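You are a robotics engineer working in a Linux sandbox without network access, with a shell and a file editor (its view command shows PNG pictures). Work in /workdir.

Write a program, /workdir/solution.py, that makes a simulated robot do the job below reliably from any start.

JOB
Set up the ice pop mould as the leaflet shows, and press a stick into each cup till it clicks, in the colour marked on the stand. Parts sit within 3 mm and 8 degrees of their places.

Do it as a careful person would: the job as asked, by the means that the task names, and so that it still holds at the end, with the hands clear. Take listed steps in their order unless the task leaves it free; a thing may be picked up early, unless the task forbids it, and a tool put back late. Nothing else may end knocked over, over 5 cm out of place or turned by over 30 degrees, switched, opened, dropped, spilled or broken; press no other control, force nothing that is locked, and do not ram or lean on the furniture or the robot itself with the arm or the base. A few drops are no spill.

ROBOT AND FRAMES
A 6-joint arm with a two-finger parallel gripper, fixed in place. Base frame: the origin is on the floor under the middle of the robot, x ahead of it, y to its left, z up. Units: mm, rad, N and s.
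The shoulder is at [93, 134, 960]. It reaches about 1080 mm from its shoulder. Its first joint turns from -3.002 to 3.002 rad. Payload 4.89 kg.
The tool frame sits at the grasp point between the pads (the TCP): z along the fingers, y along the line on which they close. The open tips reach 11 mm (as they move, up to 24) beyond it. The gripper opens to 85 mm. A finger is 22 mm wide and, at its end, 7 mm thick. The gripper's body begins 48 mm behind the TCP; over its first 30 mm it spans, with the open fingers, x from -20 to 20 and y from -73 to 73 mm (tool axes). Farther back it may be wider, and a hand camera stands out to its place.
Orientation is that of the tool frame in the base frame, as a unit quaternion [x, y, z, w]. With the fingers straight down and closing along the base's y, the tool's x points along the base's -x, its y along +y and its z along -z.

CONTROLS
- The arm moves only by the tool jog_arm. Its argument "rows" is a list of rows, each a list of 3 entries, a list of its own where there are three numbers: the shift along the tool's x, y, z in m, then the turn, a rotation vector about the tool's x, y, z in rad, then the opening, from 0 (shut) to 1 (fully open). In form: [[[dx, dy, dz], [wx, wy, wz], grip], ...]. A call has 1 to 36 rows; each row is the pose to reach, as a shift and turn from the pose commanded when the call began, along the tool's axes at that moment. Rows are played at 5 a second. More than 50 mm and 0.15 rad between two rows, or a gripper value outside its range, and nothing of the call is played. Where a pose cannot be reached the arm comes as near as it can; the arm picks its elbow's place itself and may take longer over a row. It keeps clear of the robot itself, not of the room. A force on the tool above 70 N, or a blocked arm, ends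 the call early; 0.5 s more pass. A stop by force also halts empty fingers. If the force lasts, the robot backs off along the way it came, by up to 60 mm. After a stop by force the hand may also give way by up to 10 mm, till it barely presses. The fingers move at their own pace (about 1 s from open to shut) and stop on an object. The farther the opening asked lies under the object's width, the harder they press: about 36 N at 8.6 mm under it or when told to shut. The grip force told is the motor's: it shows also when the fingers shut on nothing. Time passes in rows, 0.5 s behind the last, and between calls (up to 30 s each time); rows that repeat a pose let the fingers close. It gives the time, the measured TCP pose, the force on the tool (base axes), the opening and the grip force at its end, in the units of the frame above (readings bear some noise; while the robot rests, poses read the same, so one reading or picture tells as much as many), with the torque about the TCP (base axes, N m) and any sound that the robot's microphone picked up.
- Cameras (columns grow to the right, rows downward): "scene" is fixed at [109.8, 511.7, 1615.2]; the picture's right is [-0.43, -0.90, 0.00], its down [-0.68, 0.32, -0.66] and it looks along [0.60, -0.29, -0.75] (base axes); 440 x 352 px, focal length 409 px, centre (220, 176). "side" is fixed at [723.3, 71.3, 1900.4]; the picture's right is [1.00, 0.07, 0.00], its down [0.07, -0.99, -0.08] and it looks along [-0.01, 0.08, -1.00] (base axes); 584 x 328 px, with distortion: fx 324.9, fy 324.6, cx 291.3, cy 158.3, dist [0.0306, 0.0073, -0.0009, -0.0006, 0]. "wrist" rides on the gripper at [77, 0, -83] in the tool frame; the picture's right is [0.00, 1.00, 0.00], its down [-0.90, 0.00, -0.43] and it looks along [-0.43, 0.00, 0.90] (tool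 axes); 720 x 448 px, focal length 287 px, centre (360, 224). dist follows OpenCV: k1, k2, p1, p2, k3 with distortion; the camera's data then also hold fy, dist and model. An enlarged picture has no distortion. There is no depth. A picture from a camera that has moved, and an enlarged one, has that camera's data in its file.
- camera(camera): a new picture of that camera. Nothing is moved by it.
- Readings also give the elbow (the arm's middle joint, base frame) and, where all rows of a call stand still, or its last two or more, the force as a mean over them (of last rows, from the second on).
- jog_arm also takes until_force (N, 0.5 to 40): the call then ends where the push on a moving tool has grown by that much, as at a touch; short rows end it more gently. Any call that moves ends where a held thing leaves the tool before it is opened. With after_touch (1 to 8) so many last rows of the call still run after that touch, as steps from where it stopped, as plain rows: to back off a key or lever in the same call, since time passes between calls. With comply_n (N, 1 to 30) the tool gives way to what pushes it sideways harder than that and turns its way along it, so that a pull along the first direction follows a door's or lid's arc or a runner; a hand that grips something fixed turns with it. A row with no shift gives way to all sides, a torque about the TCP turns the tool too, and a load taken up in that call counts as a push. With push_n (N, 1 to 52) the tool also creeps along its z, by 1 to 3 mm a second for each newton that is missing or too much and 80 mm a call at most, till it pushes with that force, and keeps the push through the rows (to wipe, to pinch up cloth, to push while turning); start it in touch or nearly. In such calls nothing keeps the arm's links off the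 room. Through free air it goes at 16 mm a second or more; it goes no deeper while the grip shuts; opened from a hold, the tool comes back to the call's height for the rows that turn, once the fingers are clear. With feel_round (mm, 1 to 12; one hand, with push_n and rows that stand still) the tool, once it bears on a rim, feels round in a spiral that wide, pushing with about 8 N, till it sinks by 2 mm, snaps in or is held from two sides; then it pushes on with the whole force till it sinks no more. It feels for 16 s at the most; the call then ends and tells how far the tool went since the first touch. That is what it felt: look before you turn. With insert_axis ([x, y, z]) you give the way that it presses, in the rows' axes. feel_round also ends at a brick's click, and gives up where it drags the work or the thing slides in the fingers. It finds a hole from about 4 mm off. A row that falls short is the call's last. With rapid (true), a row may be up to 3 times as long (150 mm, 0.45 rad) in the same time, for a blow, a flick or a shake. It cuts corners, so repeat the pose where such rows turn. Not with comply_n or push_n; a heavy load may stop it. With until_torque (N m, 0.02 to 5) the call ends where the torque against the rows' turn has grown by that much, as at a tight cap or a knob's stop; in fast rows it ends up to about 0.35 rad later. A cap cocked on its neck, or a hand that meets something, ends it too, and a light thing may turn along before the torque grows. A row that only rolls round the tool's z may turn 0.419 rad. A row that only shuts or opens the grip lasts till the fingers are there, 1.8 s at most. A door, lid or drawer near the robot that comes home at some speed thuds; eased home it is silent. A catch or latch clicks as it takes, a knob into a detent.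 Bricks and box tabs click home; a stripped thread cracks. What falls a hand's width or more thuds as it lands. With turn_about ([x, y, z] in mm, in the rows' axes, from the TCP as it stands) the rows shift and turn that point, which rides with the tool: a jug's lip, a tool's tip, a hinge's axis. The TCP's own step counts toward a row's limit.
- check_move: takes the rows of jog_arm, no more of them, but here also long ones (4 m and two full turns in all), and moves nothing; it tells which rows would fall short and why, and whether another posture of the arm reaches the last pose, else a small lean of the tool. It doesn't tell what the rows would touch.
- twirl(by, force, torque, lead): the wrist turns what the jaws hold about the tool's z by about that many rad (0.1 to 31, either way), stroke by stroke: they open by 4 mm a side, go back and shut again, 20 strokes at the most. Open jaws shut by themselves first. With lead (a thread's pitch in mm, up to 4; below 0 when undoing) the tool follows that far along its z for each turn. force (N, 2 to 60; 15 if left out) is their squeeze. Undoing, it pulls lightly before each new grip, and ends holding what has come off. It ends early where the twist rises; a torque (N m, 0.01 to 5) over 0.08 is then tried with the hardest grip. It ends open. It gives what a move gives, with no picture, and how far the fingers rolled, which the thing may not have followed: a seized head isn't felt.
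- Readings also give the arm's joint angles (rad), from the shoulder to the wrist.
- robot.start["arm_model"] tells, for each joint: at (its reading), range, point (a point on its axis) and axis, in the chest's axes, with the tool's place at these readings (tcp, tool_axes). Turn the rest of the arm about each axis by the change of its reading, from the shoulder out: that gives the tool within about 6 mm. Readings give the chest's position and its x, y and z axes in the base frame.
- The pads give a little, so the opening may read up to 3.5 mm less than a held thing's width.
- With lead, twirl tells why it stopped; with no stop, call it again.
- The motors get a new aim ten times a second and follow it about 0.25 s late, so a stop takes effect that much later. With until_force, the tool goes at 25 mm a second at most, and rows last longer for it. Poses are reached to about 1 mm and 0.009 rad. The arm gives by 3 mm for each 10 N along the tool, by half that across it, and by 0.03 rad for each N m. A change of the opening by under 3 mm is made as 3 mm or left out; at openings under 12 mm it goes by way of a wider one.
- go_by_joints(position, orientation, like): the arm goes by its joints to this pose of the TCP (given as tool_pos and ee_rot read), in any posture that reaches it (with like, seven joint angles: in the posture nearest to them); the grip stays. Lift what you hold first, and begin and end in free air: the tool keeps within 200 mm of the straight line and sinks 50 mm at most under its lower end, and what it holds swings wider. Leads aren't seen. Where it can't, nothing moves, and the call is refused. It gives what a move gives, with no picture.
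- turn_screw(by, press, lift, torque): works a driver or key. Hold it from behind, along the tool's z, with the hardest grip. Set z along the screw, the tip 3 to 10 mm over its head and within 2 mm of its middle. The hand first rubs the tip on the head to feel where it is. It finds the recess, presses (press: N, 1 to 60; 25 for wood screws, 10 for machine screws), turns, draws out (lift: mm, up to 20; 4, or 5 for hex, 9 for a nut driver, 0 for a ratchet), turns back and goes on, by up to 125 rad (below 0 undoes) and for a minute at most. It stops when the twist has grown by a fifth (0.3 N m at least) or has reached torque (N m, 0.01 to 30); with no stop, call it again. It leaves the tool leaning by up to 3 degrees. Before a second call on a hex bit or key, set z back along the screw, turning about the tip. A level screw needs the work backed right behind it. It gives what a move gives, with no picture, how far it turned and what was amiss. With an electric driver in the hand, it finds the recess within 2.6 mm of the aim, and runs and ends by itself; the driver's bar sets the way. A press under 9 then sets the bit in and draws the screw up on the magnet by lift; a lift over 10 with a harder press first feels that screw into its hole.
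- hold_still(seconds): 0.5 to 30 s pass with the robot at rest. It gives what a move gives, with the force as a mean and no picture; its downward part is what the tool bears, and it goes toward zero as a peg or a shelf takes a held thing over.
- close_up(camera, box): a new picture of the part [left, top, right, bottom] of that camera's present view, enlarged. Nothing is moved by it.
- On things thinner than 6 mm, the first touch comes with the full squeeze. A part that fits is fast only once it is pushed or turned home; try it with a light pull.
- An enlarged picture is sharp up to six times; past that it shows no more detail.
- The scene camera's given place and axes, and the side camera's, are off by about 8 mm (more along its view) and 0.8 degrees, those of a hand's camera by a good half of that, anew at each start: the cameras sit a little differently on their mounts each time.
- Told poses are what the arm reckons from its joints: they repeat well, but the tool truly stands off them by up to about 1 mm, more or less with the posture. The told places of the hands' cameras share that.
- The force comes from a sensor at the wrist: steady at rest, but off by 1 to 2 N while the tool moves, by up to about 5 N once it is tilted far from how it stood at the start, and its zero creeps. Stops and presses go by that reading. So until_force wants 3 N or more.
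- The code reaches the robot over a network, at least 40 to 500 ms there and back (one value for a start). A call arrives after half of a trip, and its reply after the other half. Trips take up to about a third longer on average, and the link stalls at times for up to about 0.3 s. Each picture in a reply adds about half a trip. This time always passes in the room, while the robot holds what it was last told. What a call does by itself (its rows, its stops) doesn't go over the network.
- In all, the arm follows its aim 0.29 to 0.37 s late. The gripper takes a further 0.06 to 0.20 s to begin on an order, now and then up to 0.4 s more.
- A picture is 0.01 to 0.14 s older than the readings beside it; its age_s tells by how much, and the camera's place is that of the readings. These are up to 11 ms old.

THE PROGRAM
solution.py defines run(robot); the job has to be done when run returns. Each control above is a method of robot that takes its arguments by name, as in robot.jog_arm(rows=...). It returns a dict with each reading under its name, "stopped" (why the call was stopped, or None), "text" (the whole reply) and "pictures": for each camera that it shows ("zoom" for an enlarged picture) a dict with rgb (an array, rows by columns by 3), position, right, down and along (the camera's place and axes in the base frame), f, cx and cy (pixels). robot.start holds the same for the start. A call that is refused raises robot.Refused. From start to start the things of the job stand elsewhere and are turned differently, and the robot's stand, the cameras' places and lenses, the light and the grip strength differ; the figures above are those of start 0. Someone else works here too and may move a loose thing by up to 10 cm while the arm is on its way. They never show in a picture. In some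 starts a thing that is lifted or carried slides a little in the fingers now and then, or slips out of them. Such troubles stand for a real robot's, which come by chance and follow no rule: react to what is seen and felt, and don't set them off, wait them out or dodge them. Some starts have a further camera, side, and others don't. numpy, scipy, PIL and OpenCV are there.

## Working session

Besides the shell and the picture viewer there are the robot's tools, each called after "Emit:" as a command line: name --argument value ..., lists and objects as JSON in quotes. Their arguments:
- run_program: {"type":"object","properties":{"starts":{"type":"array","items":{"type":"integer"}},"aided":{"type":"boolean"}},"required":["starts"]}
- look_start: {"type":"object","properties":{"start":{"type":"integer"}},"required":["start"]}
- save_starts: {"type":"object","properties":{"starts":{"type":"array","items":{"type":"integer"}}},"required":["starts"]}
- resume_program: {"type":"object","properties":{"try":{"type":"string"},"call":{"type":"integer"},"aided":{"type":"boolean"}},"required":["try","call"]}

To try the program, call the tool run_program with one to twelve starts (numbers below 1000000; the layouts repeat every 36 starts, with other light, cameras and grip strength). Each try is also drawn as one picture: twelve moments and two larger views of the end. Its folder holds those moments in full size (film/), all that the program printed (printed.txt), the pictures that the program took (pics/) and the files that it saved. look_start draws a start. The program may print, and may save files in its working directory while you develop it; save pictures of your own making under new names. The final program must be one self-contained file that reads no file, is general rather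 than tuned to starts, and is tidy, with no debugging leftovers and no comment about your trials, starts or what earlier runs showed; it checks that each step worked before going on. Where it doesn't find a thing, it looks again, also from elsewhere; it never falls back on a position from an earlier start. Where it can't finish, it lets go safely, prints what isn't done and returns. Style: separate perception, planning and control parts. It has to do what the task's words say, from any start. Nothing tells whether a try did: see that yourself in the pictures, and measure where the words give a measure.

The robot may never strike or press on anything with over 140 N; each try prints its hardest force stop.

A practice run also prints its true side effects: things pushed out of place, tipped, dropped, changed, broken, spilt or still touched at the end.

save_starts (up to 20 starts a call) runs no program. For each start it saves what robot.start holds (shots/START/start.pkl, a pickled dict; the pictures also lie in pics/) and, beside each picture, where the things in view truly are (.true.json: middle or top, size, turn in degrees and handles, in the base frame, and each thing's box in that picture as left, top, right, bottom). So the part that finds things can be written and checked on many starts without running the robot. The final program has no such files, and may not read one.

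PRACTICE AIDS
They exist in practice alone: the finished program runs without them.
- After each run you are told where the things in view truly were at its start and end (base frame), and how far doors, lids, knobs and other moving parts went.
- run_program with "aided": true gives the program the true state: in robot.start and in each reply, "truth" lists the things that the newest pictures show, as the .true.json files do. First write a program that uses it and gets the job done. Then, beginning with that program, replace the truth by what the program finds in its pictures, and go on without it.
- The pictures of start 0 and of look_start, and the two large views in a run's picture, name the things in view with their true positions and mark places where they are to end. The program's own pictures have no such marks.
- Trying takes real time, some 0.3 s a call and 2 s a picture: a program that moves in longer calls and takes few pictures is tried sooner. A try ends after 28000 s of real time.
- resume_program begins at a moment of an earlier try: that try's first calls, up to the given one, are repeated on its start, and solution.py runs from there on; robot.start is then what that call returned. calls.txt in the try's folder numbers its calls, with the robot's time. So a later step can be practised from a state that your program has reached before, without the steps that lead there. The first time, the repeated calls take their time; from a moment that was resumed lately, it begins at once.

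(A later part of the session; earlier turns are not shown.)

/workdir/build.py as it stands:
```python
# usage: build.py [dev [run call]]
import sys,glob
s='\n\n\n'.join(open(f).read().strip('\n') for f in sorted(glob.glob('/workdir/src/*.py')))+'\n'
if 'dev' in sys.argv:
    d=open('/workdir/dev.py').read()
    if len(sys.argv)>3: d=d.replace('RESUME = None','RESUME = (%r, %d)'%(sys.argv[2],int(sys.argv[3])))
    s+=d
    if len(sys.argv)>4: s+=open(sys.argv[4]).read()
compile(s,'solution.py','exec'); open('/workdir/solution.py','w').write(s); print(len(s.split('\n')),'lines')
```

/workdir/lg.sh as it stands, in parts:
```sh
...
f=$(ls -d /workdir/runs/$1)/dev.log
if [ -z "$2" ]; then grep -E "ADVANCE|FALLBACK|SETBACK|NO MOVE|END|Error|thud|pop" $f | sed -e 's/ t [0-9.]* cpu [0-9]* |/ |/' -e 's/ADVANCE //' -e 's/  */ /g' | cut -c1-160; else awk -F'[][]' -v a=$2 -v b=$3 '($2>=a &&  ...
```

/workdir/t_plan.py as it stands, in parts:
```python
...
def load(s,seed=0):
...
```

Emit:
run_program --starts '[0,1,3,4,5,8,9,10,11,12,14,28]' --aided true

```text
start 0: the program ran to its end; ended at 342 s after 123 calls; force stops 0; side effects: none; picture: runs/040_start0/film.png
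truly, at the start (base frame, mm): blue rail middle [655.0, 464.0, 766.0], turned -45.0 degrees; blue rail middle [973.0, 146.0, 766.0], turned -45.0 degrees; mould cup middle [529.0, 569.0, 781.0], turned -155.0 degrees; mould cup middle [440.0, 391.0, 781.0], turned -31.0 degrees; mould cup middle [542.0, 260.0, 781.0], turned 57.0 degrees; mould cup middle [514.0, 332.0, 781.0], turned 67.0 degrees; mould cup middle [563.0, 405.0, 790.0], turned 180.0 degrees; mould cup middle [629.0, 195.0, 781.0], turned 18.0 degrees; red pop stick middle [1008.0, -37.0, 758.0], turned 29.0 degrees; yellow pop stick middle [785.0, 22.0, 763.0], turned -101.0 degrees; green pop stick middle [955.0, 13.0, 802.0], turned -128.0 degrees; red pop stick middle [969.0, -91.0, 763.0], turned -71.0 degrees; yellow pop stick middle [884.0, 127.0, 804.0], turned -45.0 degrees; green pop stick middle [898.0, 64.0, 799.0], turned 147.0 degrees; mould stand middle [742.0, 233.0, 794.0], turned -45.0 degrees; mould board middle [767.0, 258.0, 775.0], turned -45.0 degrees
truly, at the end (base frame, mm): blue rail middle [766.0, 256.0, 828.0], turned -45.0 degrees; blue rail middle [721.0, 211.0, 828.0], turned -45.0 degrees; mould cup middle [529.0, 569.0, 781.0], turned -155.0 degrees; mould cup middle [440.0, 391.0, 781.0], turned -31.0 degrees; mould cup middle [542.0, 260.0, 781.0], turned 57.0 degrees; mould cup middle [514.0, 332.0, 781.0], turned 67.0 degrees; mould cup middle [564.0, 405.0, 790.0], turned 180.0 degrees; mould cup middle [629.0, 195.0, 781.0], turned 18.0 degrees; red pop stick middle [1008.0, -37.0, 758.0], turned 29.0 degrees; yellow pop stick middle [785.0, 22.0, 763.0], turned -101.0 degrees; green pop stick middle [954.0, 12.0, 802.0], turned -128.0 degrees; red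 pop stick middle [969.0, -91.0, 763.0], turned -71.0 degrees; yellow pop stick middle [884.0, 127.0, 804.0], turned -45.0 degrees; green pop stick middle [898.0, 64.0, 799.0], turned 147.0 degrees; mould stand middle [742.0, 233.0, 794.0], turned -45.0 degrees; mould board middle [767.0, 258.0, 775.0], turned -45.0 degrees
back rail: DROPPED
front rail: DROPPED
LEFT []

start 1: the program ran to its end; ended at 355 s after 123 calls; force stops 0; side effects: none; picture: runs/040_start1/film.png
truly, at the start (base frame, mm): blue rail middle [655.0, 393.0, 766.0], turned -45.0 degrees; blue rail middle [973.0, 75.0, 766.0], turned -45.0 degrees; mould cup middle [511.0, 315.0, 790.0], turned -99.0 degrees; mould cup middle [482.0, 228.0, 781.0], turned 173.0 degrees; mould cup middle [850.0, 217.0, 790.0], turned -9.0 degrees; mould cup middle [478.0, 407.0, 781.0], turned -141.0 degrees; mould cup middle [600.0, 336.0, 790.0], turned -166.0 degrees; mould cup middle [772.0, 277.0, 790.0], turned 118.0 degrees; red pop stick middle [949.0, 198.0, 763.0], turned 7.0 degrees; yellow pop stick middle [737.0, -7.0, 762.0], turned -133.0 degrees; green pop stick middle [893.0, -132.0, 763.0], turned 144.0 degrees; red pop stick middle [960.0, -70.0, 799.0], turned -100.0 degrees; yellow pop stick middle [783.0, -60.0, 763.0], turned -103.0 degrees; green pop stick middle [1038.0, 127.0, 764.0], turned 0.0 degrees; folded orange t-shirt middle [252.0, 622.0, 771.0], turned -44.0 degrees; folded orange t-shirt middle [248.0, 623.0, 750.0], turned -46.0 degrees
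truly, at the end (base frame, mm): blue rail middle [765.0, 186.0, 828.0], turned -45.0 degrees; blue rail middle [719.0, 140.0, 828.0], turned 135.0 degrees; mould cup middle [511.0, 315.0, 790.0], turned -99.0 degrees; mould cup middle [482.0, 228.0, 781.0], turned 173.0 degrees; mould cup middle [854.0, 215.0, 790.0], turned -15.0 degrees; mould cup middle [478.0, 407.0, 781.0], turned -141.0 degrees; mould cup middle [600.0, 336.0, 790.0], turned -166.0 degrees; mould cup middle [791.0, 230.0, 765.0], turned -145.0 degrees; red pop stick middle [949.0, 198.0, 763.0], turned 7.0 degrees; yellow pop stick middle [737.0, -7.0, 762.0], turned -133.0 degrees; green pop stick middle [893.0, -132.0, 763.0], turned 144.0 degrees; red pop stick middle [960.0, -70.0, 799.0], turned -100.0 degrees; yellow pop stick middle [783.0, -60.0, 763.0], turned -103.0 degrees; green pop stick middle [1038.0, 127.0, 764.0], turned 0.0 degrees; mould stand middle [742.0, 163.0, 794.0], turned -45.0 degrees; mould board middle [767.0, 188.0, 775.0], turned -45.0 degrees
back rail: DROPPED
front rail: DROPPED
LEFT []

start 3: the program ran to its end; ended at 356 s after 119 calls; force stops 0; side effects: none; picture: runs/040_start3/film.png
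truly, at the start (base frame, mm): blue rail middle [619.0, 429.0, 766.0], turned -45.0 degrees; blue rail middle [938.0, 110.0, 766.0], turned -45.0 degrees; mould cup middle [368.0, 368.0, 781.0], turned 88.0 degrees; mould cup middle [528.0, 371.0, 790.0], turned 146.0 degrees; mould cup middle [555.0, 177.0, 781.0], turned -77.0 degrees; mould cup middle [423.0, 437.0, 781.0], turned -144.0 degrees; mould cup middle [495.0, 533.0, 781.0], turned 52.0 degrees; mould cup middle [684.0, 506.0, 781.0], turned -164.0 degrees; red pop stick middle [1007.0, -37.0, 763.0], turned -139.0 degrees; yellow pop stick middle [644.0, 75.0, 763.0], turned -19.0 degrees; green pop stick middle [888.0, -118.0, 763.0], turned -54.0 degrees; red pop stick middle [938.0, -88.0, 762.0], turned 161.0 degrees; yellow pop stick middle [748.0, 7.0, 763.0], turned -16.0 degrees; green pop stick middle [838.0, -54.0, 763.0], turned 141.0 degrees; folded orange t-shirt middle [216.0, 658.0, 771.0], turned -44.0 degrees
truly, at the end (base frame, mm): blue rail middle [730.0, 220.0, 828.0], turned 135.0 degrees; blue rail middle [684.0, 175.0, 828.0], turned -45.0 degrees; mould cup middle [368.0, 368.0, 781.0], turned 88.0 degrees; mould cup middle [528.0, 371.0, 790.0], turned 146.0 degrees; mould cup middle [555.0, 177.0, 781.0], turned -77.0 degrees; mould cup middle [423.0, 437.0, 781.0], turned -144.0 degrees; mould cup middle [495.0, 533.0, 781.0], turned 52.0 degrees; mould cup middle [684.0, 506.0, 781.0], turned -164.0 degrees; red pop stick middle [1007.0, -37.0, 763.0], turned -139.0 degrees; yellow pop stick middle [644.0, 75.0, 763.0], turned -19.0 degrees; green pop stick middle [888.0, -118.0, 763.0], turned -54.0 degrees; red pop stick middle [938.0, -88.0, 762.0], turned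 161.0 degrees; yellow pop stick middle [748.0, 7.0, 763.0], turned -16.0 degrees; green pop stick middle [838.0, -54.0, 763.0], turned 141.0 degrees; mould stand middle [707.0, 198.0, 794.0], turned -45.0 degrees; mould board middle [732.0, 223.0, 775.0], turned -45.0 degrees
back rail: DROPPED
back rail: the move was cut short
LEFT []

start 4: the program ran to its end; ended at 340 s after 116 calls; force stops 0; side effects: none; picture: runs/040_start4/film.png
truly, at the start (base frame, mm): blue rail middle [584.0, 393.0, 766.0], turned -45.0 degrees; blue rail middle [902.0, 75.0, 766.0], turned -45.0 degrees; mould cup middle [520.0, 376.0, 790.0], turned -124.0 degrees; mould cup middle [412.0, 460.0, 781.0], turned 6.0 degrees; mould cup middle [520.0, 132.0, 781.0], turned -64.0 degrees; mould cup middle [383.0, 276.0, 781.0], turned -52.0 degrees; mould cup middle [327.0, 340.0, 781.0], turned 171.0 degrees; mould cup middle [558.0, 270.0, 790.0], turned -55.0 degrees; red pop stick middle [859.0, 11.0, 804.0], turned -45.0 degrees; yellow pop stick middle [719.0, -29.0, 763.0], turned 118.0 degrees; green pop stick middle [967.0, -75.0, 763.0], turned -103.0 degrees; red pop stick middle [916.0, -216.0, 763.0], turned 82.0 degrees; yellow pop stick middle [632.0, 24.0, 763.0], turned -11.0 degrees; green pop stick middle [777.0, -126.0, 763.0], turned 135.0 degrees; mould stand middle [672.0, 163.0, 794.0], turned -45.0 degrees; mould board middle [696.0, 188.0, 775.0], turned -45.0 degrees
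truly, at the end (base frame, mm): blue rail middle [695.0, 185.0, 828.0], turned -45.0 degrees; blue rail middle [649.0, 139.0, 828.0], turned 135.0 degrees; mould cup middle [520.0, 376.0, 790.0], turned -124.0 degrees; mould cup middle [412.0, 460.0, 781.0], turned 6.0 degrees; mould cup middle [520.0, 132.0, 781.0], turned -64.0 degrees; mould cup middle [383.0, 276.0, 781.0], turned -52.0 degrees; mould cup middle [327.0, 340.0, 781.0], turned 171.0 degrees; mould cup middle [558.0, 270.0, 790.0], turned -55.0 degrees; red pop stick middle [859.0, 11.0, 804.0], turned -45.0 degrees; yellow pop stick middle [719.0, -29.0, 763.0], turned 118.0 degrees; green pop stick middle [967.0, -75.0, 763.0], turned -103.0 degrees; red pop stick middle [916.0, -216.0, 763.0], turned 82.0 degrees; yellow pop stick middle [632.0, 24.0, 763.0], turned -11.0 degrees; green pop stick middle [777.0, -126.0, 763.0], turned 135.0 degrees; mould stand middle [672.0, 163.0, 794.0], turned -45.0 degrees; mould board middle [696.0, 188.0, 775.0], turned -45.0 degrees
back rail: DROPPED
front rail: DROPPED
LEFT []

start 5: the program ran to its end; ended at 329 s after 116 calls; force stops 0; side effects: none; picture: runs/040_start5/film.png
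truly, at the start (base frame, mm): blue rail middle [584.0, 393.0, 766.0], turned -45.0 degrees; blue rail middle [902.0, 75.0, 766.0], turned -45.0 degrees; mould cup middle [356.0, 424.0, 781.0], turned 108.0 degrees; mould cup middle [457.0, 331.0, 790.0], turned 0.0 degrees; mould cup middle [469.0, 165.0, 781.0], turned -115.0 degrees; mould cup middle [470.0, 400.0, 790.0], turned -45.0 degrees; mould cup middle [444.0, 470.0, 781.0], turned 147.0 degrees; mould cup middle [757.0, 226.0, 790.0], turned -61.0 degrees; red pop stick middle [946.0, 125.0, 763.0], turned 90.0 degrees; yellow pop stick middle [724.0, -76.0, 763.0], turned -140.0 degrees; green pop stick middle [901.0, -135.0, 763.0], turned -109.0 degrees; red pop stick middle [950.0, -84.0, 762.0], turned 35.0 degrees; yellow pop stick middle [813.0, 57.0, 804.0], turned -45.0 degrees; green pop stick middle [780.0, -158.0, 763.0], turned -93.0 degrees; mould stand middle [672.0, 163.0, 794.0], turned -45.0 degrees; mould board middle [696.0, 188.0, 775.0], turned -45.0 degrees
truly, at the end (base frame, mm): blue rail middle [695.0, 185.0, 828.0], turned -45.0 degrees; blue rail middle [650.0, 140.0, 828.0], turned -45.0 degrees; mould cup middle [356.0, 424.0, 781.0], turned 108.0 degrees; mould cup middle [457.0, 331.0, 790.0], turned 0.0 degrees; mould cup middle [469.0, 165.0, 781.0], turned -115.0 degrees; mould cup middle [470.0, 400.0, 790.0], turned -45.0 degrees; mould cup middle [444.0, 470.0, 781.0], turned 147.0 degrees; mould cup middle [796.0, 186.0, 765.0], turned -124.0 degrees; red pop stick middle [946.0, 125.0, 763.0], turned 90.0 degrees; yellow pop stick middle [724.0, -76.0, 763.0], turned -140.0 degrees; green pop stick middle [901.0, -135.0, 763.0], turned -109.0 degrees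; red pop stick middle [950.0, -84.0, 762.0], turned 35.0 degrees; yellow pop stick middle [813.0, 57.0, 804.0], turned -45.0 degrees; green pop stick middle [780.0, -158.0, 763.0], turned -93.0 degrees; mould stand middle [672.0, 163.0, 794.0], turned -45.0 degrees; mould board middle [696.0, 188.0, 775.0], turned -45.0 degrees
back rail: DROPPED
front rail: DROPPED
LEFT []

start 8: the program ran to its end; ended at 383 s after 119 calls; force stops 0; side effects: none; picture: runs/040_start8/film.png
truly, at the start (base frame, mm): blue rail middle [690.0, 358.0, 766.0], turned -45.0 degrees; blue rail middle [1008.0, 40.0, 766.0], turned -45.0 degrees; mould cup middle [515.0, 247.0, 781.0], turned -65.0 degrees; mould cup middle [473.0, 356.0, 781.0], turned 110.0 degrees; mould cup middle [848.0, 327.0, 781.0], turned 126.0 degrees; mould cup middle [564.0, 389.0, 790.0], turned 145.0 degrees; mould cup middle [626.0, 315.0, 790.0], turned -45.0 degrees; mould cup middle [603.0, 101.0, 781.0], turned -2.0 degrees; red pop stick middle [870.0, -113.0, 763.0], turned 178.0 degrees; yellow pop stick middle [707.0, 50.0, 763.0], turned -75.0 degrees; green pop stick middle [987.0, -93.0, 799.0], turned -89.0 degrees; red pop stick middle [1056.0, -125.0, 763.0], turned -99.0 degrees; yellow pop stick middle [761.0, -48.0, 763.0], turned 166.0 degrees; green pop stick middle [988.0, -199.0, 763.0], turned -112.0 degrees; mould stand middle [778.0, 127.0, 794.0], turned -45.0 degrees; mould board middle [803.0, 152.0, 775.0], turned -45.0 degrees
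truly, at the end (base frame, mm): blue rail middle [801.0, 150.0, 828.0], turned -45.0 degrees; blue rail middle [756.0, 105.0, 828.0], turned -45.0 degrees; mould cup middle [515.0, 247.0, 781.0], turned -65.0 degrees; mould cup middle [473.0, 356.0, 781.0], turned 110.0 degrees; mould cup middle [848.0, 327.0, 781.0], turned 126.0 degrees; mould cup middle [564.0, 389.0, 790.0], turned 145.0 degrees; mould cup middle [626.0, 315.0, 790.0], turned -45.0 degrees; mould cup middle [603.0, 101.0, 781.0], turned -2.0 degrees; red pop stick middle [870.0, -113.0, 763.0], turned 178.0 degrees; yellow pop stick middle [707.0, 50.0, 763.0], turned -75.0 degrees; green pop stick middle [987.0, -93.0, 799.0], turned -89.0 degrees; red pop stick middle [1056.0, -125.0, 763.0], turned -99.0 degrees; yellow pop stick middle [761.0, -48.0, 763.0], turned 166.0 degrees; green pop stick middle [988.0, -199.0, 763.0], turned -112.0 degrees; mould stand middle [778.0, 127.0, 794.0], turned -45.0 degrees; mould board middle [803.0, 152.0, 775.0], turned -45.0 degrees
back rail: DROPPED
front rail: DROPPED
LEFT []

start 9: the program ran to its end; ended at 343 s after 118 calls; force stops 0; side effects: none; picture: runs/040_start9/film.png
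truly, at the start (base frame, mm): blue rail middle [725.0, 252.0, 766.0], turned -45.0 degrees; blue rail middle [1044.0, -66.0, 766.0], turned -45.0 degrees; mould cup middle [523.0, 183.0, 781.0], turned -130.0 degrees; mould cup middle [592.0, 337.0, 781.0], turned -176.0 degrees; mould cup middle [590.0, 59.0, 781.0], turned -135.0 degrees; mould cup middle [612.0, 181.0, 790.0], turned -69.0 degrees; mould cup middle [474.0, 253.0, 781.0], turned 159.0 degrees; mould cup middle [872.0, 195.0, 781.0], turned -58.0 degrees; red pop stick middle [1058.0, -219.0, 763.0], turned -28.0 degrees; yellow pop stick middle [862.0, -189.0, 762.0], turned 3.0 degrees; green pop stick middle [1056.0, 29.0, 763.0], turned 144.0 degrees; red pop stick middle [979.0, -314.0, 763.0], turned -11.0 degrees; yellow pop stick middle [729.0, -71.0, 763.0], turned -44.0 degrees; green pop stick middle [898.0, -236.0, 763.0], turned 75.0 degrees
truly, at the end (base frame, mm): blue rail middle [836.0, 44.0, 828.0], turned -45.0 degrees; blue rail middle [791.0, -2.0, 828.0], turned -45.0 degrees; mould cup middle [523.0, 183.0, 781.0], turned -130.0 degrees; mould cup middle [592.0, 337.0, 781.0], turned -176.0 degrees; mould cup middle [590.0, 59.0, 781.0], turned -135.0 degrees; mould cup middle [612.0, 181.0, 790.0], turned -69.0 degrees; mould cup middle [474.0, 253.0, 781.0], turned 159.0 degrees; mould cup middle [872.0, 195.0, 781.0], turned -58.0 degrees; red pop stick middle [1058.0, -219.0, 763.0], turned -28.0 degrees; yellow pop stick middle [862.0, -189.0, 762.0], turned 3.0 degrees; green pop stick middle [1056.0, 29.0, 763.0], turned 144.0 degrees; red pop stick middle [979.0, -314.0, 763.0], turned -11.0 degrees; yellow pop stick middle [729.0, -71.0, 763.0], turned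 -44.0 degrees; green pop stick middle [898.0, -236.0, 763.0], turned 75.0 degrees; mould stand middle [813.0, 21.0, 794.0], turned -45.0 degrees; mould board middle [838.0, 46.0, 775.0], turned -45.0 degrees
back rail: DROPPED
front rail: DROPPED
LEFT []

start 10: the program ran to its end; ended at 368 s after 129 calls; force stops 0; side effects: none; picture: runs/040_start10/film.png
truly, at the start (base frame, mm): blue rail middle [655.0, 252.0, 766.0], turned -45.0 degrees; blue rail middle [973.0, -66.0, 766.0], turned -45.0 degrees; mould cup middle [533.0, 339.0, 781.0], turned -151.0 degrees; mould cup middle [460.0, 160.0, 781.0], turned 151.0 degrees; mould cup middle [842.0, 169.0, 781.0], turned -39.0 degrees; mould cup middle [413.0, 231.0, 781.0], turned 148.0 degrees; mould cup middle [560.0, 248.0, 790.0], turned 49.0 degrees; mould cup middle [737.0, 263.0, 781.0], turned 111.0 degrees; red pop stick middle [936.0, -290.0, 763.0], turned 38.0 degrees; yellow pop stick middle [785.0, -159.0, 763.0], turned -58.0 degrees; green pop stick middle [978.0, -234.0, 770.0], turned 125.0 degrees; red pop stick middle [942.0, 69.0, 763.0], turned -16.0 degrees; yellow pop stick middle [859.0, -109.0, 799.0], turned 141.0 degrees; green pop stick middle [854.0, -261.0, 763.0], turned -18.0 degrees; mould stand middle [742.0, 21.0, 794.0], turned -45.0 degrees; mould board middle [767.0, 46.0, 775.0], turned -45.0 degrees
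truly, at the end (base frame, mm): blue rail middle [766.0, 44.0, 828.0], turned -45.0 degrees; blue rail middle [720.0, -2.0, 828.0], turned -45.0 degrees; mould cup middle [533.0, 339.0, 781.0], turned -151.0 degrees; mould cup middle [460.0, 160.0, 781.0], turned 151.0 degrees; mould cup middle [842.0, 169.0, 781.0], turned -39.0 degrees; mould cup middle [413.0, 231.0, 781.0], turned 148.0 degrees; mould cup middle [560.0, 248.0, 790.0], turned 49.0 degrees; mould cup middle [737.0, 263.0, 781.0], turned 111.0 degrees; red pop stick middle [936.0, -290.0, 763.0], turned 38.0 degrees; yellow pop stick middle [785.0, -159.0, 763.0], turned -58.0 degrees; green pop stick middle [978.0, -233.0, 770.0], turned 127.0 degrees; red pop stick middle [936.0, 63.0, 762.0], turned -35.0 degrees; yellow pop stick middle [859.0, -109.0, 799.0], turned 141.0 degrees; green pop stick middle [854.0, -261.0, 763.0], turned -18.0 degrees; mould stand middle [742.0, 21.0, 794.0], turned -45.0 degrees; mould board middle [767.0, 46.0, 775.0], turned -45.0 degrees
back rail: DROPPED
front rail: DROPPED
LEFT []

start 11: the program ran to its end; ended at 356 s after 120 calls; force stops 0; side effects: none; picture: runs/040_start11/film.png
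truly, at the start (base frame, mm): blue rail middle [655.0, 252.0, 766.0], turned -45.0 degrees; blue rail middle [973.0, -66.0, 766.0], turned -45.0 degrees; mould cup middle [514.0, 175.0, 790.0], turned 16.0 degrees; mould cup middle [536.0, 257.0, 790.0], turned -51.0 degrees; mould cup middle [490.0, 77.0, 781.0], turned -104.0 degrees; mould cup middle [435.0, 139.0, 781.0], turned 70.0 degrees; mould cup middle [436.0, 263.0, 781.0], turned 98.0 degrees; mould cup middle [790.0, 136.0, 790.0], turned -9.0 degrees; red pop stick middle [858.0, -264.0, 763.0], turned 155.0 degrees; yellow pop stick middle [787.0, -202.0, 763.0], turned -21.0 degrees; green pop stick middle [925.0, -300.0, 763.0], turned 2.0 degrees; red pop stick middle [993.0, -268.0, 764.0], turned -81.0 degrees; yellow pop stick middle [711.0, -128.0, 763.0], turned 64.0 degrees; green pop stick middle [881.0, -180.0, 804.0], turned -45.0 degrees; orange t-shirt middle [522.0, 565.0, 777.0], its own corners (two of the hem, then the upper outer ends) [[465.0, 510.0, 742.0], [509.0, 569.0, 741.0], [622.0, 534.0, 741.0], [425.0, 586.0, 741.0]], the middle of its top edge [590.0, 615.0, 745.0], 19% lying open
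truly, at the end (base frame, mm): blue rail middle [765.0, 44.0, 828.0], turned -45.0 degrees; blue rail middle [719.0, -1.0, 828.0], turned 135.0 degrees; mould cup middle [514.0, 175.0, 790.0], turned 16.0 degrees; mould cup middle [536.0, 257.0, 790.0], turned -51.0 degrees; mould cup middle [490.0, 77.0, 781.0], turned -104.0 degrees; mould cup middle [435.0, 139.0, 781.0], turned 70.0 degrees; mould cup middle [436.0, 263.0, 781.0], turned 98.0 degrees; mould cup middle [791.0, 134.0, 790.0], turned -4.0 degrees; red pop stick middle [858.0, -264.0, 763.0], turned 155.0 degrees; yellow pop stick middle [787.0, -202.0, 763.0], turned -21.0 degrees; green pop stick middle [925.0, -300.0, 763.0], turned 2.0 degrees; red pop stick middle [993.0, -268.0, 764.0], turned -81.0 degrees; yellow pop stick middle [711.0, -128.0, 763.0], turned 64.0 degrees; green pop stick middle [881.0, -180.0, 804.0], turned -45.0 degrees; mould stand middle [742.0, 21.0, 794.0], turned -45.0 degrees; mould board middle [767.0, 46.0, 775.0], turned -45.0 degrees
back rail: DROPPED
front rail: DROPPED
LEFT []

start 12: the program ran to its end; ended at 388 s after 144 calls; force stops 0; side effects: none; picture: runs/040_start12/film.png
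truly, at the start (base frame, mm): blue rail middle [690.0, 287.0, 766.0], turned -45.0 degrees; blue rail middle [1008.0, -31.0, 766.0], turned -45.0 degrees; mould cup middle [544.0, 175.0, 781.0], turned -22.0 degrees; mould cup middle [441.0, 253.0, 781.0], turned 154.0 degrees; mould cup middle [593.0, 40.0, 781.0], turned -99.0 degrees; mould cup middle [564.0, 253.0, 790.0], turned -41.0 degrees; mould cup middle [528.0, 332.0, 781.0], turned 150.0 degrees; mould cup middle [910.0, 183.0, 781.0], turned 38.0 degrees; red pop stick middle [861.0, -164.0, 763.0], turned -28.0 degrees; yellow pop stick middle [724.0, -70.0, 763.0], turned -137.0 degrees; green pop stick middle [1100.0, -233.0, 763.0], turned -161.0 degrees; red pop stick middle [1011.0, -141.0, 804.0], turned -45.0 degrees; yellow pop stick middle [766.0, -127.0, 763.0], turned 105.0 degrees; green pop stick middle [1101.0, -154.0, 763.0], turned 59.0 degrees; mould stand middle [778.0, 57.0, 794.0], turned -45.0 degrees
truly, at the end (base frame, mm): blue rail middle [800.0, 79.0, 828.0], turned -45.0 degrees; blue rail middle [755.0, 34.0, 828.0], turned 135.0 degrees; mould cup middle [544.0, 175.0, 781.0], turned -22.0 degrees; mould cup middle [441.0, 253.0, 781.0], turned 154.0 degrees; mould cup middle [593.0, 40.0, 781.0], turned -99.0 degrees; mould cup middle [564.0, 253.0, 790.0], turned -41.0 degrees; mould cup middle [528.0, 332.0, 781.0], turned 150.0 degrees; mould cup middle [910.0, 183.0, 781.0], turned 38.0 degrees; red pop stick middle [861.0, -164.0, 763.0], turned -28.0 degrees; yellow pop stick middle [724.0, -70.0, 763.0], turned -137.0 degrees; green pop stick middle [1092.0, -235.0, 763.0], turned -161.0 degrees; red pop stick middle [1011.0, -141.0, 804.0], turned -45.0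 degrees; yellow pop stick middle [766.0, -127.0, 763.0], turned 105.0 degrees; green pop stick middle [734.0, 417.0, 763.0], turned 136.0 degrees; mould stand middle [778.0, 57.0, 794.0], turned -45.0 degrees; mould board middle [803.0, 81.0, 775.0], turned -45.0 degrees
back rail: DROPPED
front rail: DROPPED
LEFT []

start 14: the program ran to its end; ended at 392 s after 140 calls; force stops 0; side effects: none; picture: runs/040_start14/film.png
truly, at the start (base frame, mm): blue rail middle [725.0, 393.0, 766.0], turned -45.0 degrees; blue rail middle [1044.0, 75.0, 766.0], turned -45.0 degrees; mould cup middle [501.0, 320.0, 756.0], turned -55.0 degrees; mould cup middle [664.0, 363.0, 790.0], turned -42.0 degrees; mould cup middle [665.0, 115.0, 781.0], turned 139.0 degrees; mould cup middle [555.0, 479.0, 781.0], turned -85.0 degrees; mould cup middle [527.0, 414.0, 781.0], turned 59.0 degrees; mould cup middle [944.0, 267.0, 781.0], turned -49.0 degrees; red pop stick middle [976.0, -12.0, 799.0], turned 170.0 degrees; yellow pop stick middle [906.0, 8.0, 804.0], turned -45.0 degrees; green pop stick middle [1084.0, -88.0, 763.0], turned -140.0 degrees; red pop stick middle [980.0, -163.0, 763.0], turned 167.0 degrees; yellow pop stick middle [761.0, 20.0, 763.0], turned 150.0 degrees; green pop stick middle [876.0, -74.0, 763.0], turned 83.0 degrees; folded orange t-shirt middle [322.0, 622.0, 771.0], turned -44.0 degrees; folded orange t-shirt middle [319.0, 623.0, 750.0], turned -46.0 degrees
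truly, at the end (base frame, mm): blue rail middle [836.0, 185.0, 828.0], turned -45.0 degrees; blue rail middle [791.0, 140.0, 828.0], turned -45.0 degrees; mould cup middle [501.0, 320.0, 756.0], turned -55.0 degrees; mould cup middle [664.0, 363.0, 790.0], turned -42.0 degrees; mould cup middle [665.0, 115.0, 781.0], turned 139.0 degrees; mould cup middle [555.0, 479.0, 781.0], turned -85.0 degrees; mould cup middle [527.0, 414.0, 781.0], turned 59.0 degrees; mould cup middle [944.0, 267.0, 781.0], turned -49.0 degrees; red pop stick middle [976.0, -12.0, 799.0], turned 170.0 degrees; yellow pop stick middle [906.0, 8.0, 804.0], turned -45.0 degrees; green pop stick middle [594.0, 582.0, 763.0], turned -44.0 degrees; red pop stick middle [980.0, -163.0, 763.0], turned 167.0 degrees; yellow pop stick middle [761.0, 20.0, 763.0], turned 150.0 degrees; green pop stick middle [876.0, -74.0, 763.0], turned 83.0 degrees; mould stand middle [813.0, 163.0, 794.0], turned -45.0 degrees; mould board middle [838.0, 188.0, 775.0], turned -45.0 degrees
back rail: DROPPED
front rail: DROPPED
LEFT []

start 28: the program ran to its end; ended at 354 s after 121 calls; force stops 0; side effects: none; picture: runs/040_start28/film.png
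truly, at the start (base frame, mm): blue rail middle [655.0, 323.0, 766.0], turned -45.0 degrees; blue rail middle [973.0, 4.0, 766.0], turned -45.0 degrees; mould cup middle [445.0, 362.0, 781.0], turned 41.0 degrees; mould cup middle [466.0, 291.0, 790.0], turned -147.0 degrees; mould cup middle [834.0, 273.0, 781.0], turned -130.0 degrees; mould cup middle [416.0, 257.0, 781.0], turned 141.0 degrees; mould cup middle [496.0, 400.0, 781.0], turned -160.0 degrees; mould cup middle [867.0, 222.0, 756.0], turned 143.0 degrees; red pop stick middle [900.0, -90.0, 804.0], turned -73.0 degrees; yellow pop stick middle [777.0, -102.0, 760.0], turned 140.0 degrees; green pop stick middle [898.0, -191.0, 763.0], turned -53.0 degrees; red pop stick middle [1020.0, -133.0, 763.0], turned 38.0 degrees; yellow pop stick middle [884.0, -14.0, 804.0], turned -45.0 degrees; green pop stick middle [976.0, -210.0, 763.0], turned 55.0 degrees; folded orange t-shirt middle [252.0, 552.0, 771.0], turned -44.0 degrees; folded orange t-shirt middle [248.0, 553.0, 750.0], turned -46.0 degrees
truly, at the end (base frame, mm): blue rail middle [765.0, 114.0, 828.0], turned -45.0 degrees; blue rail middle [720.0, 69.0, 828.0], turned -45.0 degrees; mould cup middle [445.0, 362.0, 781.0], turned 41.0 degrees; mould cup middle [466.0, 291.0, 790.0], turned -147.0 degrees; mould cup middle [834.0, 273.0, 781.0], turned -130.0 degrees; mould cup middle [416.0, 257.0, 781.0], turned 141.0 degrees; mould cup middle [496.0, 400.0, 781.0], turned -160.0 degrees; mould cup middle [919.0, 265.0, 756.0], turned 119.0 degrees; red pop stick middle [900.0, -90.0, 804.0], turned -73.0 degrees; yellow pop stick middle [777.0, -102.0, 760.0], turned 139.0 degrees; green pop stick middle [898.0, -191.0, 763.0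], turned -53.0 degrees; red pop stick middle [1020.0, -133.0, 763.0], turned 38.0 degrees; yellow pop stick middle [884.0, -14.0, 804.0], turned -45.0 degrees; green pop stick middle [976.0, -210.0, 763.0], turned 55.0 degrees; mould stand middle [742.0, 92.0, 794.0], turned -45.0 degrees; mould board middle [767.0, 117.0, 775.0], turned -45.0 degrees
back rail: DROPPED
front rail: DROPPED
LEFT []
```

```bash
cd /workdir; for r in runs/040_*; do echo "== $r"; grep -E "DROP |ADVANCE|FALLBACK|NO MOVE|SETBACK" $r/dev.log | grep -v "SETBACK DROPPED" | sed -e 's/ t [0-9.]* cpu [0-9]* |//; s/ADVANCE //; s/rail blue//; s/ head [-0-9]*//' | grep -v -E "\[-?22[45]\.[0-9] +101\.[0-9] +2[56]\.?[0-9]? ?\] yaw -?0\.[0-9] " | cut -c1-150; done
```

```text
== runs/040_start0
[35] DROP back rail row 10 [-33.6  61.2 125.7]
[58] back rail  [-60.3  86.3  24. ] yaw -0.3 tilt 1.4 -> ToSeat  cost 1.4+0.5 w 44/58 slant 0 lean 1/0
[84] DROP front rail row 4 [157.9  63.9 138.3]
[106] front rail  [179.7  89.5  26.3] yaw 168.7 tilt 0.5 -> ToSeat  cost 6.8+3.6 w 44/58 slant 20 lean 20/20
== runs/040_start1
[34] DROP back rail row 9 [-54.1  79.4 125.9]
[58] back rail  [-105.6  104.5   64.3] yaw 177.9 tilt 27.5 -> ToSeat  cost 0.9+1.1 w 44/58 slant 0 lean 27/0
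[74] front rail  [225.  101.5  26.1] yaw 0.1 tilt 0.8 -> ToSeat  cost 4.9+3.5 w 44/58 slant 13 lean 12/10
[83] DROP front rail row 2 [221.2  98.6  94.9]
[104] front rail  [222.7  99.7  25.8] yaw -2.2 tilt 0.3 -> ToSeat  cost 4.8+3.5 w 44/58 slant 13 lean 13/10
== runs/040_start10
[34] DROP back rail row 3 [-174.3  115.   109.9]
[56] back rail  [-222.1  102.    23.6] yaw 179.5 tilt 13.5 -> ToSeat  cost 1.6+0.6 w 44/58 slant 0 lean 13/0
[90] DROP front rail row 14 [149.4 141.8 104.2]
[112] front rail  [171.9 138.1  43.3] yaw 76.9 tilt 19.7 -> ToSeat  cost 2.1+4.0 w 44/58 slant 20 lean 4/20
== runs/040_start11
[34] DROP back rail row 6 [-119.2  128.1  126.5]
[57] back rail  [-171.6  114.6   24.4] yaw 1.1 tilt 10.6 -> ToSeat  cost 1.3+0.6 w 44/58 slant 0 lean 11/0
[82] DROP front rail row 17 [130.2 143.2 109.9]
[104] front rail  [125.5 154.5  17.6] yaw 103.5 tilt 10.1 -> ToSeat  cost 1.2+3.4 w 44/58 slant 0 lean 10/0
== runs/040_start12
[34] DROP back rail row 10 [  0.4  32.  123.9]
[57] back rail  [-42.8 103.5  14.7] yaw 175.9 tilt 0.5 -> ToSeat  cost 2.6+0.5 w 44/58 slant 0 lean 0/0
[82] DROP front rail row 3 [198.4  85.7 125.8]
[102] front rail stick green [375.2  91.1  18.4] yaw -70.6 tilt 107.0 -> ToParking stem cost 10.1+3.9 w 10/18 slant 153 lean 60/46
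[128] front rail  [220.1 100.5  26.7] yaw -0.8 tilt 0.6 -> ToSeat  cost 5.6+3.5 w 44/52 slant 11 lean 11/10
== runs/040_start14
[26] back rail stick green [368.1   3.3  20.2] yaw -93.3 tilt 108.2 -> ToParking disc cost 7.7+4.7 w 4/18 slant 78 lean 31/29
[54] DROP back rail row 7 [-56.9  82.  126.1]
[78] back rail  [-83.7 109.4  21.2] yaw 0.3 tilt 3.8 -> ToSeat  cost 1.6+0.6 w 44/58 slant 0 lean 4/0
[103] DROP front rail row 16 [-197.3  105.4   98.6]
[124] front rail  [-162.7  110.4   25.8] yaw -1.5 tilt 6.3 -> ToSeat  cost 1.5+3.0 w 44/58 slant 10 lean 4/10
== runs/040_start28
[25] back rail  [-225.4  101.    25.6] yaw 0.1 tilt 0.2 -> ToSeat  cost 0.4+0.6 w 44/58 slant 0 lean 0/0
[34] DROP back rail row 7 [-73.5  95.9 126.8]
[57] back rail  [-97.2 117.1  21.1] yaw -2.4 tilt 4.3 -> ToSeat  cost 1.5+0.6 w 44/58 slant 10 lean 7/10
[83] DROP front rail row 24 [101.  136.1 151.9]
[104] front rail  [119.  155.1  18.7] yaw 120.7 tilt 7.6 -> ToSeat  cost 1.4+3.2 w 44/58 slant 0 lean 8/0
== runs/040_start3
[32] DROP back rail row 5 [-112.8  130.   116.8]
[63] SETBACK the move was cut short
[83] front rail  [14.9 42.1 96.2] yaw -178.8 tilt 6.8 -> ToSeat  cost 0.2+0.6 w 44/58 slant 0 lean 7/0
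[99] back rail  [-118.8  138.4   16.1] yaw -0.6 tilt 34.1 -> ToSeat  cost 6.9+2.5 w 44/52 slant 12 lean 22/0
== runs/040_start4
[32] DROP back rail row 4 [-113.2  129.8   81.2]
[54] back rail  [-174.1  116.6   23.6] yaw 178.0 tilt 11.6 -> ToSeat  cost 1.4+0.6 w 44/58 slant 0 lean 12/0
[80] DROP front rail row 19 [125.7 142.5 120.5]
[100] front rail  [125.1 141.6  42. ] yaw 118.5 tilt 20.0 -> ToSeat  cost 1.4+3.5 w 44/58 slant 10 lean 12/10
== runs/040_start5
[32] DROP back rail row 8 [-34.8  62.5 126.2]
[54] back rail  [-64.9  96.5  33.5] yaw -178.7 tilt 4.0 -> ToSeat  cost 0.5+0.5 w 44/58 slant 0 lean 4/0
[79] DROP front rail row 11 [ 22.  -18.3 125.1]
[99] front rail  [ 39.  -32.9  65.2] yaw -179.9 tilt 24.0 -> ToSeat  cost 4.0+2.9 w 44/52 slant 4 lean 24/0
== runs/040_start8
[34] DROP back rail row 4 [-125.1  126.7  119.5]
[57] back rail  [-170.7  118.5   23.4] yaw -2.7 tilt 12.1 -> ToSeat  cost 1.4+0.6 w 44/58 slant 0 lean 12/0
[73] front rail  [225.  101.5  26.5] yaw 0.0 tilt 0.2 -> ToSeat  cost 6.1+3.4 w 44/58 slant 11 lean 11/10
[82] DROP front rail row 8 [ 73.3  13.9 131. ]
[103] front rail  [126.7 120.2  23.1] yaw 167.9 tilt 4.9 -> ToSeat  cost 2.4+3.1 w 44/58 slant 4 lean 5/0
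== runs/040_start9
[34] DROP back rail row 5 [-120.8  127.9  149.8]
[57] back rail  [-144.4  119.9   24.6] yaw 1.6 tilt 5.2 -> ToSeat  cost 0.7+0.6 w 44/58 slant 0 lean 5/0
[82] DROP front rail row 8 [ 69.6  12.  130.7]
[102] front rail  [113.1  28.7  97.8] yaw 1.9 tilt 11.4 -> ToSeat  cost 1.7+3.3 w 44/58 slant 10 lean 2/10
```

```bash
cd /workdir; cat > /tmp/z.py <<'EOF'
import pickle,glob,collections
first=True
for f in sorted(glob.glob('/workdir/runs/02[0-6]_*/rec.pkl')):
    R=pickle.load(open(f,'rb')); ts=[r['reply']['truth'] for r in R['rec'] if r['name']=='camera' and r['reply'].get('truth')]
    if not ts: continue
    best=max(ts[-10:],key=lambda t:sum('stick' in x['name'] for x in t))
    s=[x for x in best if 'stick' in x['name'] and x['centre'][2]>825]
    if s and first: print(s[0]); first=False
    if s: print(f.split('/')[-2],[x['centre'][2] for x in s],[x['centre'][2] for x in best if 'cup' in x['name']][:6],[x['tilt'] for x in s])
EOF
python3 /tmp/z.py | cut -c1-400 | tail -22; cat /tmp/h2.py | head -30
```

```text
025_start39 [833.0, 834.0, 833.0, 834.0, 834.0, 835.0] [804.0, 804.0, 804.0, 804.0, 804.0, 804.0] [0, 1, 0, 1, 0, 2]
025_start45 [834.0, 834.0, 834.0, 834.0, 833.0] [804.0, 804.0, 804.0, 804.0, 804.0, 804.0] [0, 0, 0, 0, 0]
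025_start52 [834.0, 834.0, 835.0, 834.0, 834.0, 835.0] [804.0, 804.0, 804.0, 804.0, 804.0, 804.0] [0, 0, 2, 1, 1, 1]
025_start53 [833.0, 834.0, 833.0, 834.0, 834.0, 835.0] [804.0, 804.0, 804.0, 804.0, 804.0, 804.0] [0, 0, 0, 1, 0, 1]
025_start54 [834.0, 834.0, 834.0, 834.0, 833.0, 834.0] [804.0, 804.0, 804.0, 804.0, 804.0, 804.0] [0, 1, 0, 0, 0, 0]
025_start56 [834.0, 834.0, 833.0, 834.0, 834.0, 833.0] [804.0, 804.0, 804.0, 804.0, 804.0, 804.0] [1, 1, 0, 0, 0, 0]
025_start57 [834.0, 834.0, 834.0, 833.0, 833.0, 833.0] [804.0, 804.0, 804.0, 804.0, 804.0, 804.0] [0, 0, 2, 0, 0, 0]
025_start58 [834.0, 834.0, 834.0, 833.0, 834.0, 835.0] [804.0, 804.0, 804.0, 804.0, 804.0, 804.0] [0, 0, 1, 0, 0, 1]
025_start59 [835.0, 833.0, 834.0, 833.0, 834.0, 835.0] [804.0, 804.0, 804.0, 804.0, 804.0, 804.0] [0, 0, 0, 0, 0, 2]
025_start60 [833.0, 834.0, 834.0, 833.0, 833.0, 834.0] [804.0, 804.0, 804.0, 804.0, 804.0, 804.0] [0, 0, 0, 0, 0, 0]
026_start40 [834.0, 833.0, 834.0, 834.0, 834.0, 834.0] [804.0, 804.0, 804.0, 804.0, 804.0, 804.0] [1, 0, 0, 0, 1, 1]
026_start61 [834.0, 834.0, 834.0, 833.0, 834.0, 835.0] [804.0, 804.0, 804.0, 804.0, 804.0, 804.0] [0, 0, 0, 0, 0, 1]
026_start62 [834.0, 835.0, 834.0, 833.0, 834.0, 834.0] [804.0, 804.0, 804.0, 804.0, 804.0, 804.0] [0, 1, 0, 0, 0, 0]
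026_start63 [834.0, 833.0, 834.0, 834.0, 833.0, 833.0] [804.0, 804.0, 804.0, 804.0, 804.0, 804.0] [0, 0, 0, 0, 0, 0]
026_start64 [834.0, 834.0, 834.0, 833.0, 834.0, 833.0] [804.0, 804.0, 804.0, 804.0, 804.0, 804.0] [0, 0, 1, 0, 0, 0]
026_start65 [835.0, 833.0, 833.0, 834.0, 834.0, 833.0] [804.0, 804.0, 804.0, 804.0, 804.0, 804.0] [1, 0, 0, 0, 1, 0]
026_start66 [834.0, 835.0, 834.0, 834.0, 834.0, 834.0] [804.0, 804.0, 804.0, 804.0, 804.0, 804.0] [1, 0, 0, 0, 1, 1]
026_start67 [834.0, 834.0, 833.0, 834.0, 834.0, 833.0] [804.0, 804.0, 804.0, 804.0, 804.0, 804.0] [3, 0, 0, 0, 0, 0]
026_start68 [833.0, 834.0, 833.0] [781.0, 804.0, 804.0, 804.0, 781.0, 781.0] [0, 0, 0]
026_start69 [834.0, 834.0, 834.0, 835.0, 834.0, 834.0] [804.0, 804.0, 804.0, 804.0, 804.0, 804.0] [0, 0, 0, 0, 1, 0]
026_start70 [833.0, 834.0, 834.0, 833.0, 834.0, 834.0] [804.0, 804.0, 804.0, 804.0, 804.0, 804.0] [0, 0, 1, 0, 0, 0]
026_start71 [834.0, 834.0, 834.0, 833.0, 833.0, 835.0] [804.0, 804.0, 804.0, 804.0, 804.0, 804.0] [0, 0, 2, 0, 0, 2]
import pickle,sys,re
for s in sys.argv[1:]:
    d=pickle.load(open(f'/workdir/runs/{s}/rec.pkl','rb'))
    log=open(f'/workdir/runs/{s}/dev.log').read().split('\n')
    adv=[(int(re.match(r'\[(\d+)\]',l).group(1)),l) for l in log if 'ADVANCE' in l]
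    out=[]
    for r in d['rec']:
        if r['reply'].get('heard') and 'snap' in str(r['reply']['heard']):
            a=[l for n,l in adv if n<r['n']][-1]
            name=' '.join(w[0] for w in a.split('ADVANCE ')[1].split(' ')[:2])
            out.append('%s:%s'%(name.replace(' ',''),'press%.0f'%r['kw']['until_force'] if 'until_force' in r['kw'] else 'DROP' if r['reply']['finger_force']<1 else 'other'))
    print(s,out)
```

```bash
cd /workdir; cat > /tmp/z2.py <<'EOF'
import pickle,glob,sys,numpy as np
for run in sys.argv[1:]:
    R=pickle.load(open(f'/workdir/runs/{run}/rec.pkl','rb')); hist={}; print(run)
    for r in R['rec']:
        if r['reply'].get('heard'): print('   heard',r['n'],r['reply']['heard'],r['kw'].get('until_force'),r['reply'].get('ft_force'))
        for x in (r['reply'].get('truth') or []) if r['name']=='camera' else []:
            if 'stick' in x['name'] and 825<x['centre'][2]<845:
                k=x['name'][:3]+str(tuple(int(v) for v in np.round(np.array(x['centre'][:2])/20)))
                h=hist.setdefault(k,[]); v=(x['centre'][2],x['tilt'])
                if not h or h[-1][1]!=v: h.append((r['n'],v))
    for k,h in hist.items(): print('  ',k,h)
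EOF
python3 /tmp/z2.py 025_start52 025_start59 026_start69 | cut -c1-260
```

```text
025_start52
   heard 191 snap 5.9 [0.3, 0.4, 1.9]
   heard 218 snap 13.0 [-4.6, 3.7, 8.7]
   heard 278 snap None [-1.7, 1.3, -0.2]
   heard 331 snap 13.1 [1.2, 1.3, 1.8]
   heard 364 snap 3.5999999999999996 [-1.6, 1.7, 3.7]
   heard 402 snap None [-2.0, 0.7, 0.5]
   red(36, 8) [(194, (834.0, 0))]
   yel(38, 6) [(209, (836.0, 5)), (222, (834.0, 1))]
   gre(40, 4) [(280, (835.0, 3)), (291, (835.0, 2))]
   red(34, 5) [(322, (835.0, 2))]
   red(34, 6) [(334, (834.0, 1))]
   yel(36, 3) [(367, (834.0, 1)), (404, (834.0, 0))]
   gre(38, 2) [(404, (835.0, 2))]
   gre(38, 1) [(418, (835.0, 1))]
025_start59
   heard 221 snap None [0.5, -2.0, -4.3]
   heard 248 snap 6.6 [-1.1, 0.2, 11.9]
   heard 265 snap None [1.4, -1.2, -4.6]
   heard 321 snap 14.1 [-1.1, -0.2, 1.8]
   heard 349 snap 23.4 [-0.7, 0.4, -0.5]
   heard 399 snap 29.9 [-0.4, 0.9, 0.4]
   red(40, 11) [(223, (835.0, 2)), (234, (835.0, 0))]
   yel(42, 9) [(252, (834.0, 1)), (278, (834.0, 0))]
   gre(44, 7) [(267, (835.0, 2))]
   red(37, 9) [(312, (837.0, 0))]
   red(38, 9) [(324, (833.0, 0))]
   yel(39, 7) [(339, (837.0, 0))]
   yel(40, 7) [(352, (833.0, 0))]
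   gre(41, 5) [(384, (840.0, 9))]
   gre(42, 5) [(402, (834.0, 0))]
026_start69
   heard 193 snap 24.3 [-3.5, 2.4, 20.0]
   heard 228 snap None [-2.2, 3.2, 1.1]
   heard 285 snap 6.6 [1.1, 0.4, 9.0]
   heard 320 snap None [-1.6, 3.3, 1.5]
   heard 354 snap None [-1.3, 2.8, 1.4]
   heard 414 snap 13.8 [-2.3, 1.0, 10.4]
   red(38, 13) [(197, (833.0, 0)), (418, (834.0, 0))]
   yel(40, 11) [(230, (834.0, 2)), (241, (834.0, 1))]
   gre(42, 9) [(289, (834.0, 1)), (322, (834.0, 0))]
   red(36, 11) [(322, (835.0, 0))]
   yel(38, 9) [(356, (834.0, 2)), (367, (834.0, 0))]
   gre(40, 7) [(402, (835.0, 2)), (418, (834.0, 0))]
```

```bash
cd /workdir; sed -i "s/^KINDS, PER_SEAT.*/KINDS, PER_SEAT, CHANCE, SEED, LAST_KIND = ('cup', 'stick'), 1, 0.4, 0, 'stick'/" x_drop.py; python3 build.py dev; cat x_drop.py >> solution.py; cat > /tmp/dl.sh <<'EOF'
for r in runs/$1_*; do echo "== $r $(tail -1 $r/printed.txt)"; grep -E "NO MOVE|SETBACK|SLIDE|Trace" $r/dev.log | grep -v -E "SETBACK DROPPED|lies otherwise" | cut -c1-90 | tr '\n' ';'; echo; done
EOF
```

```text
2612 lines
```

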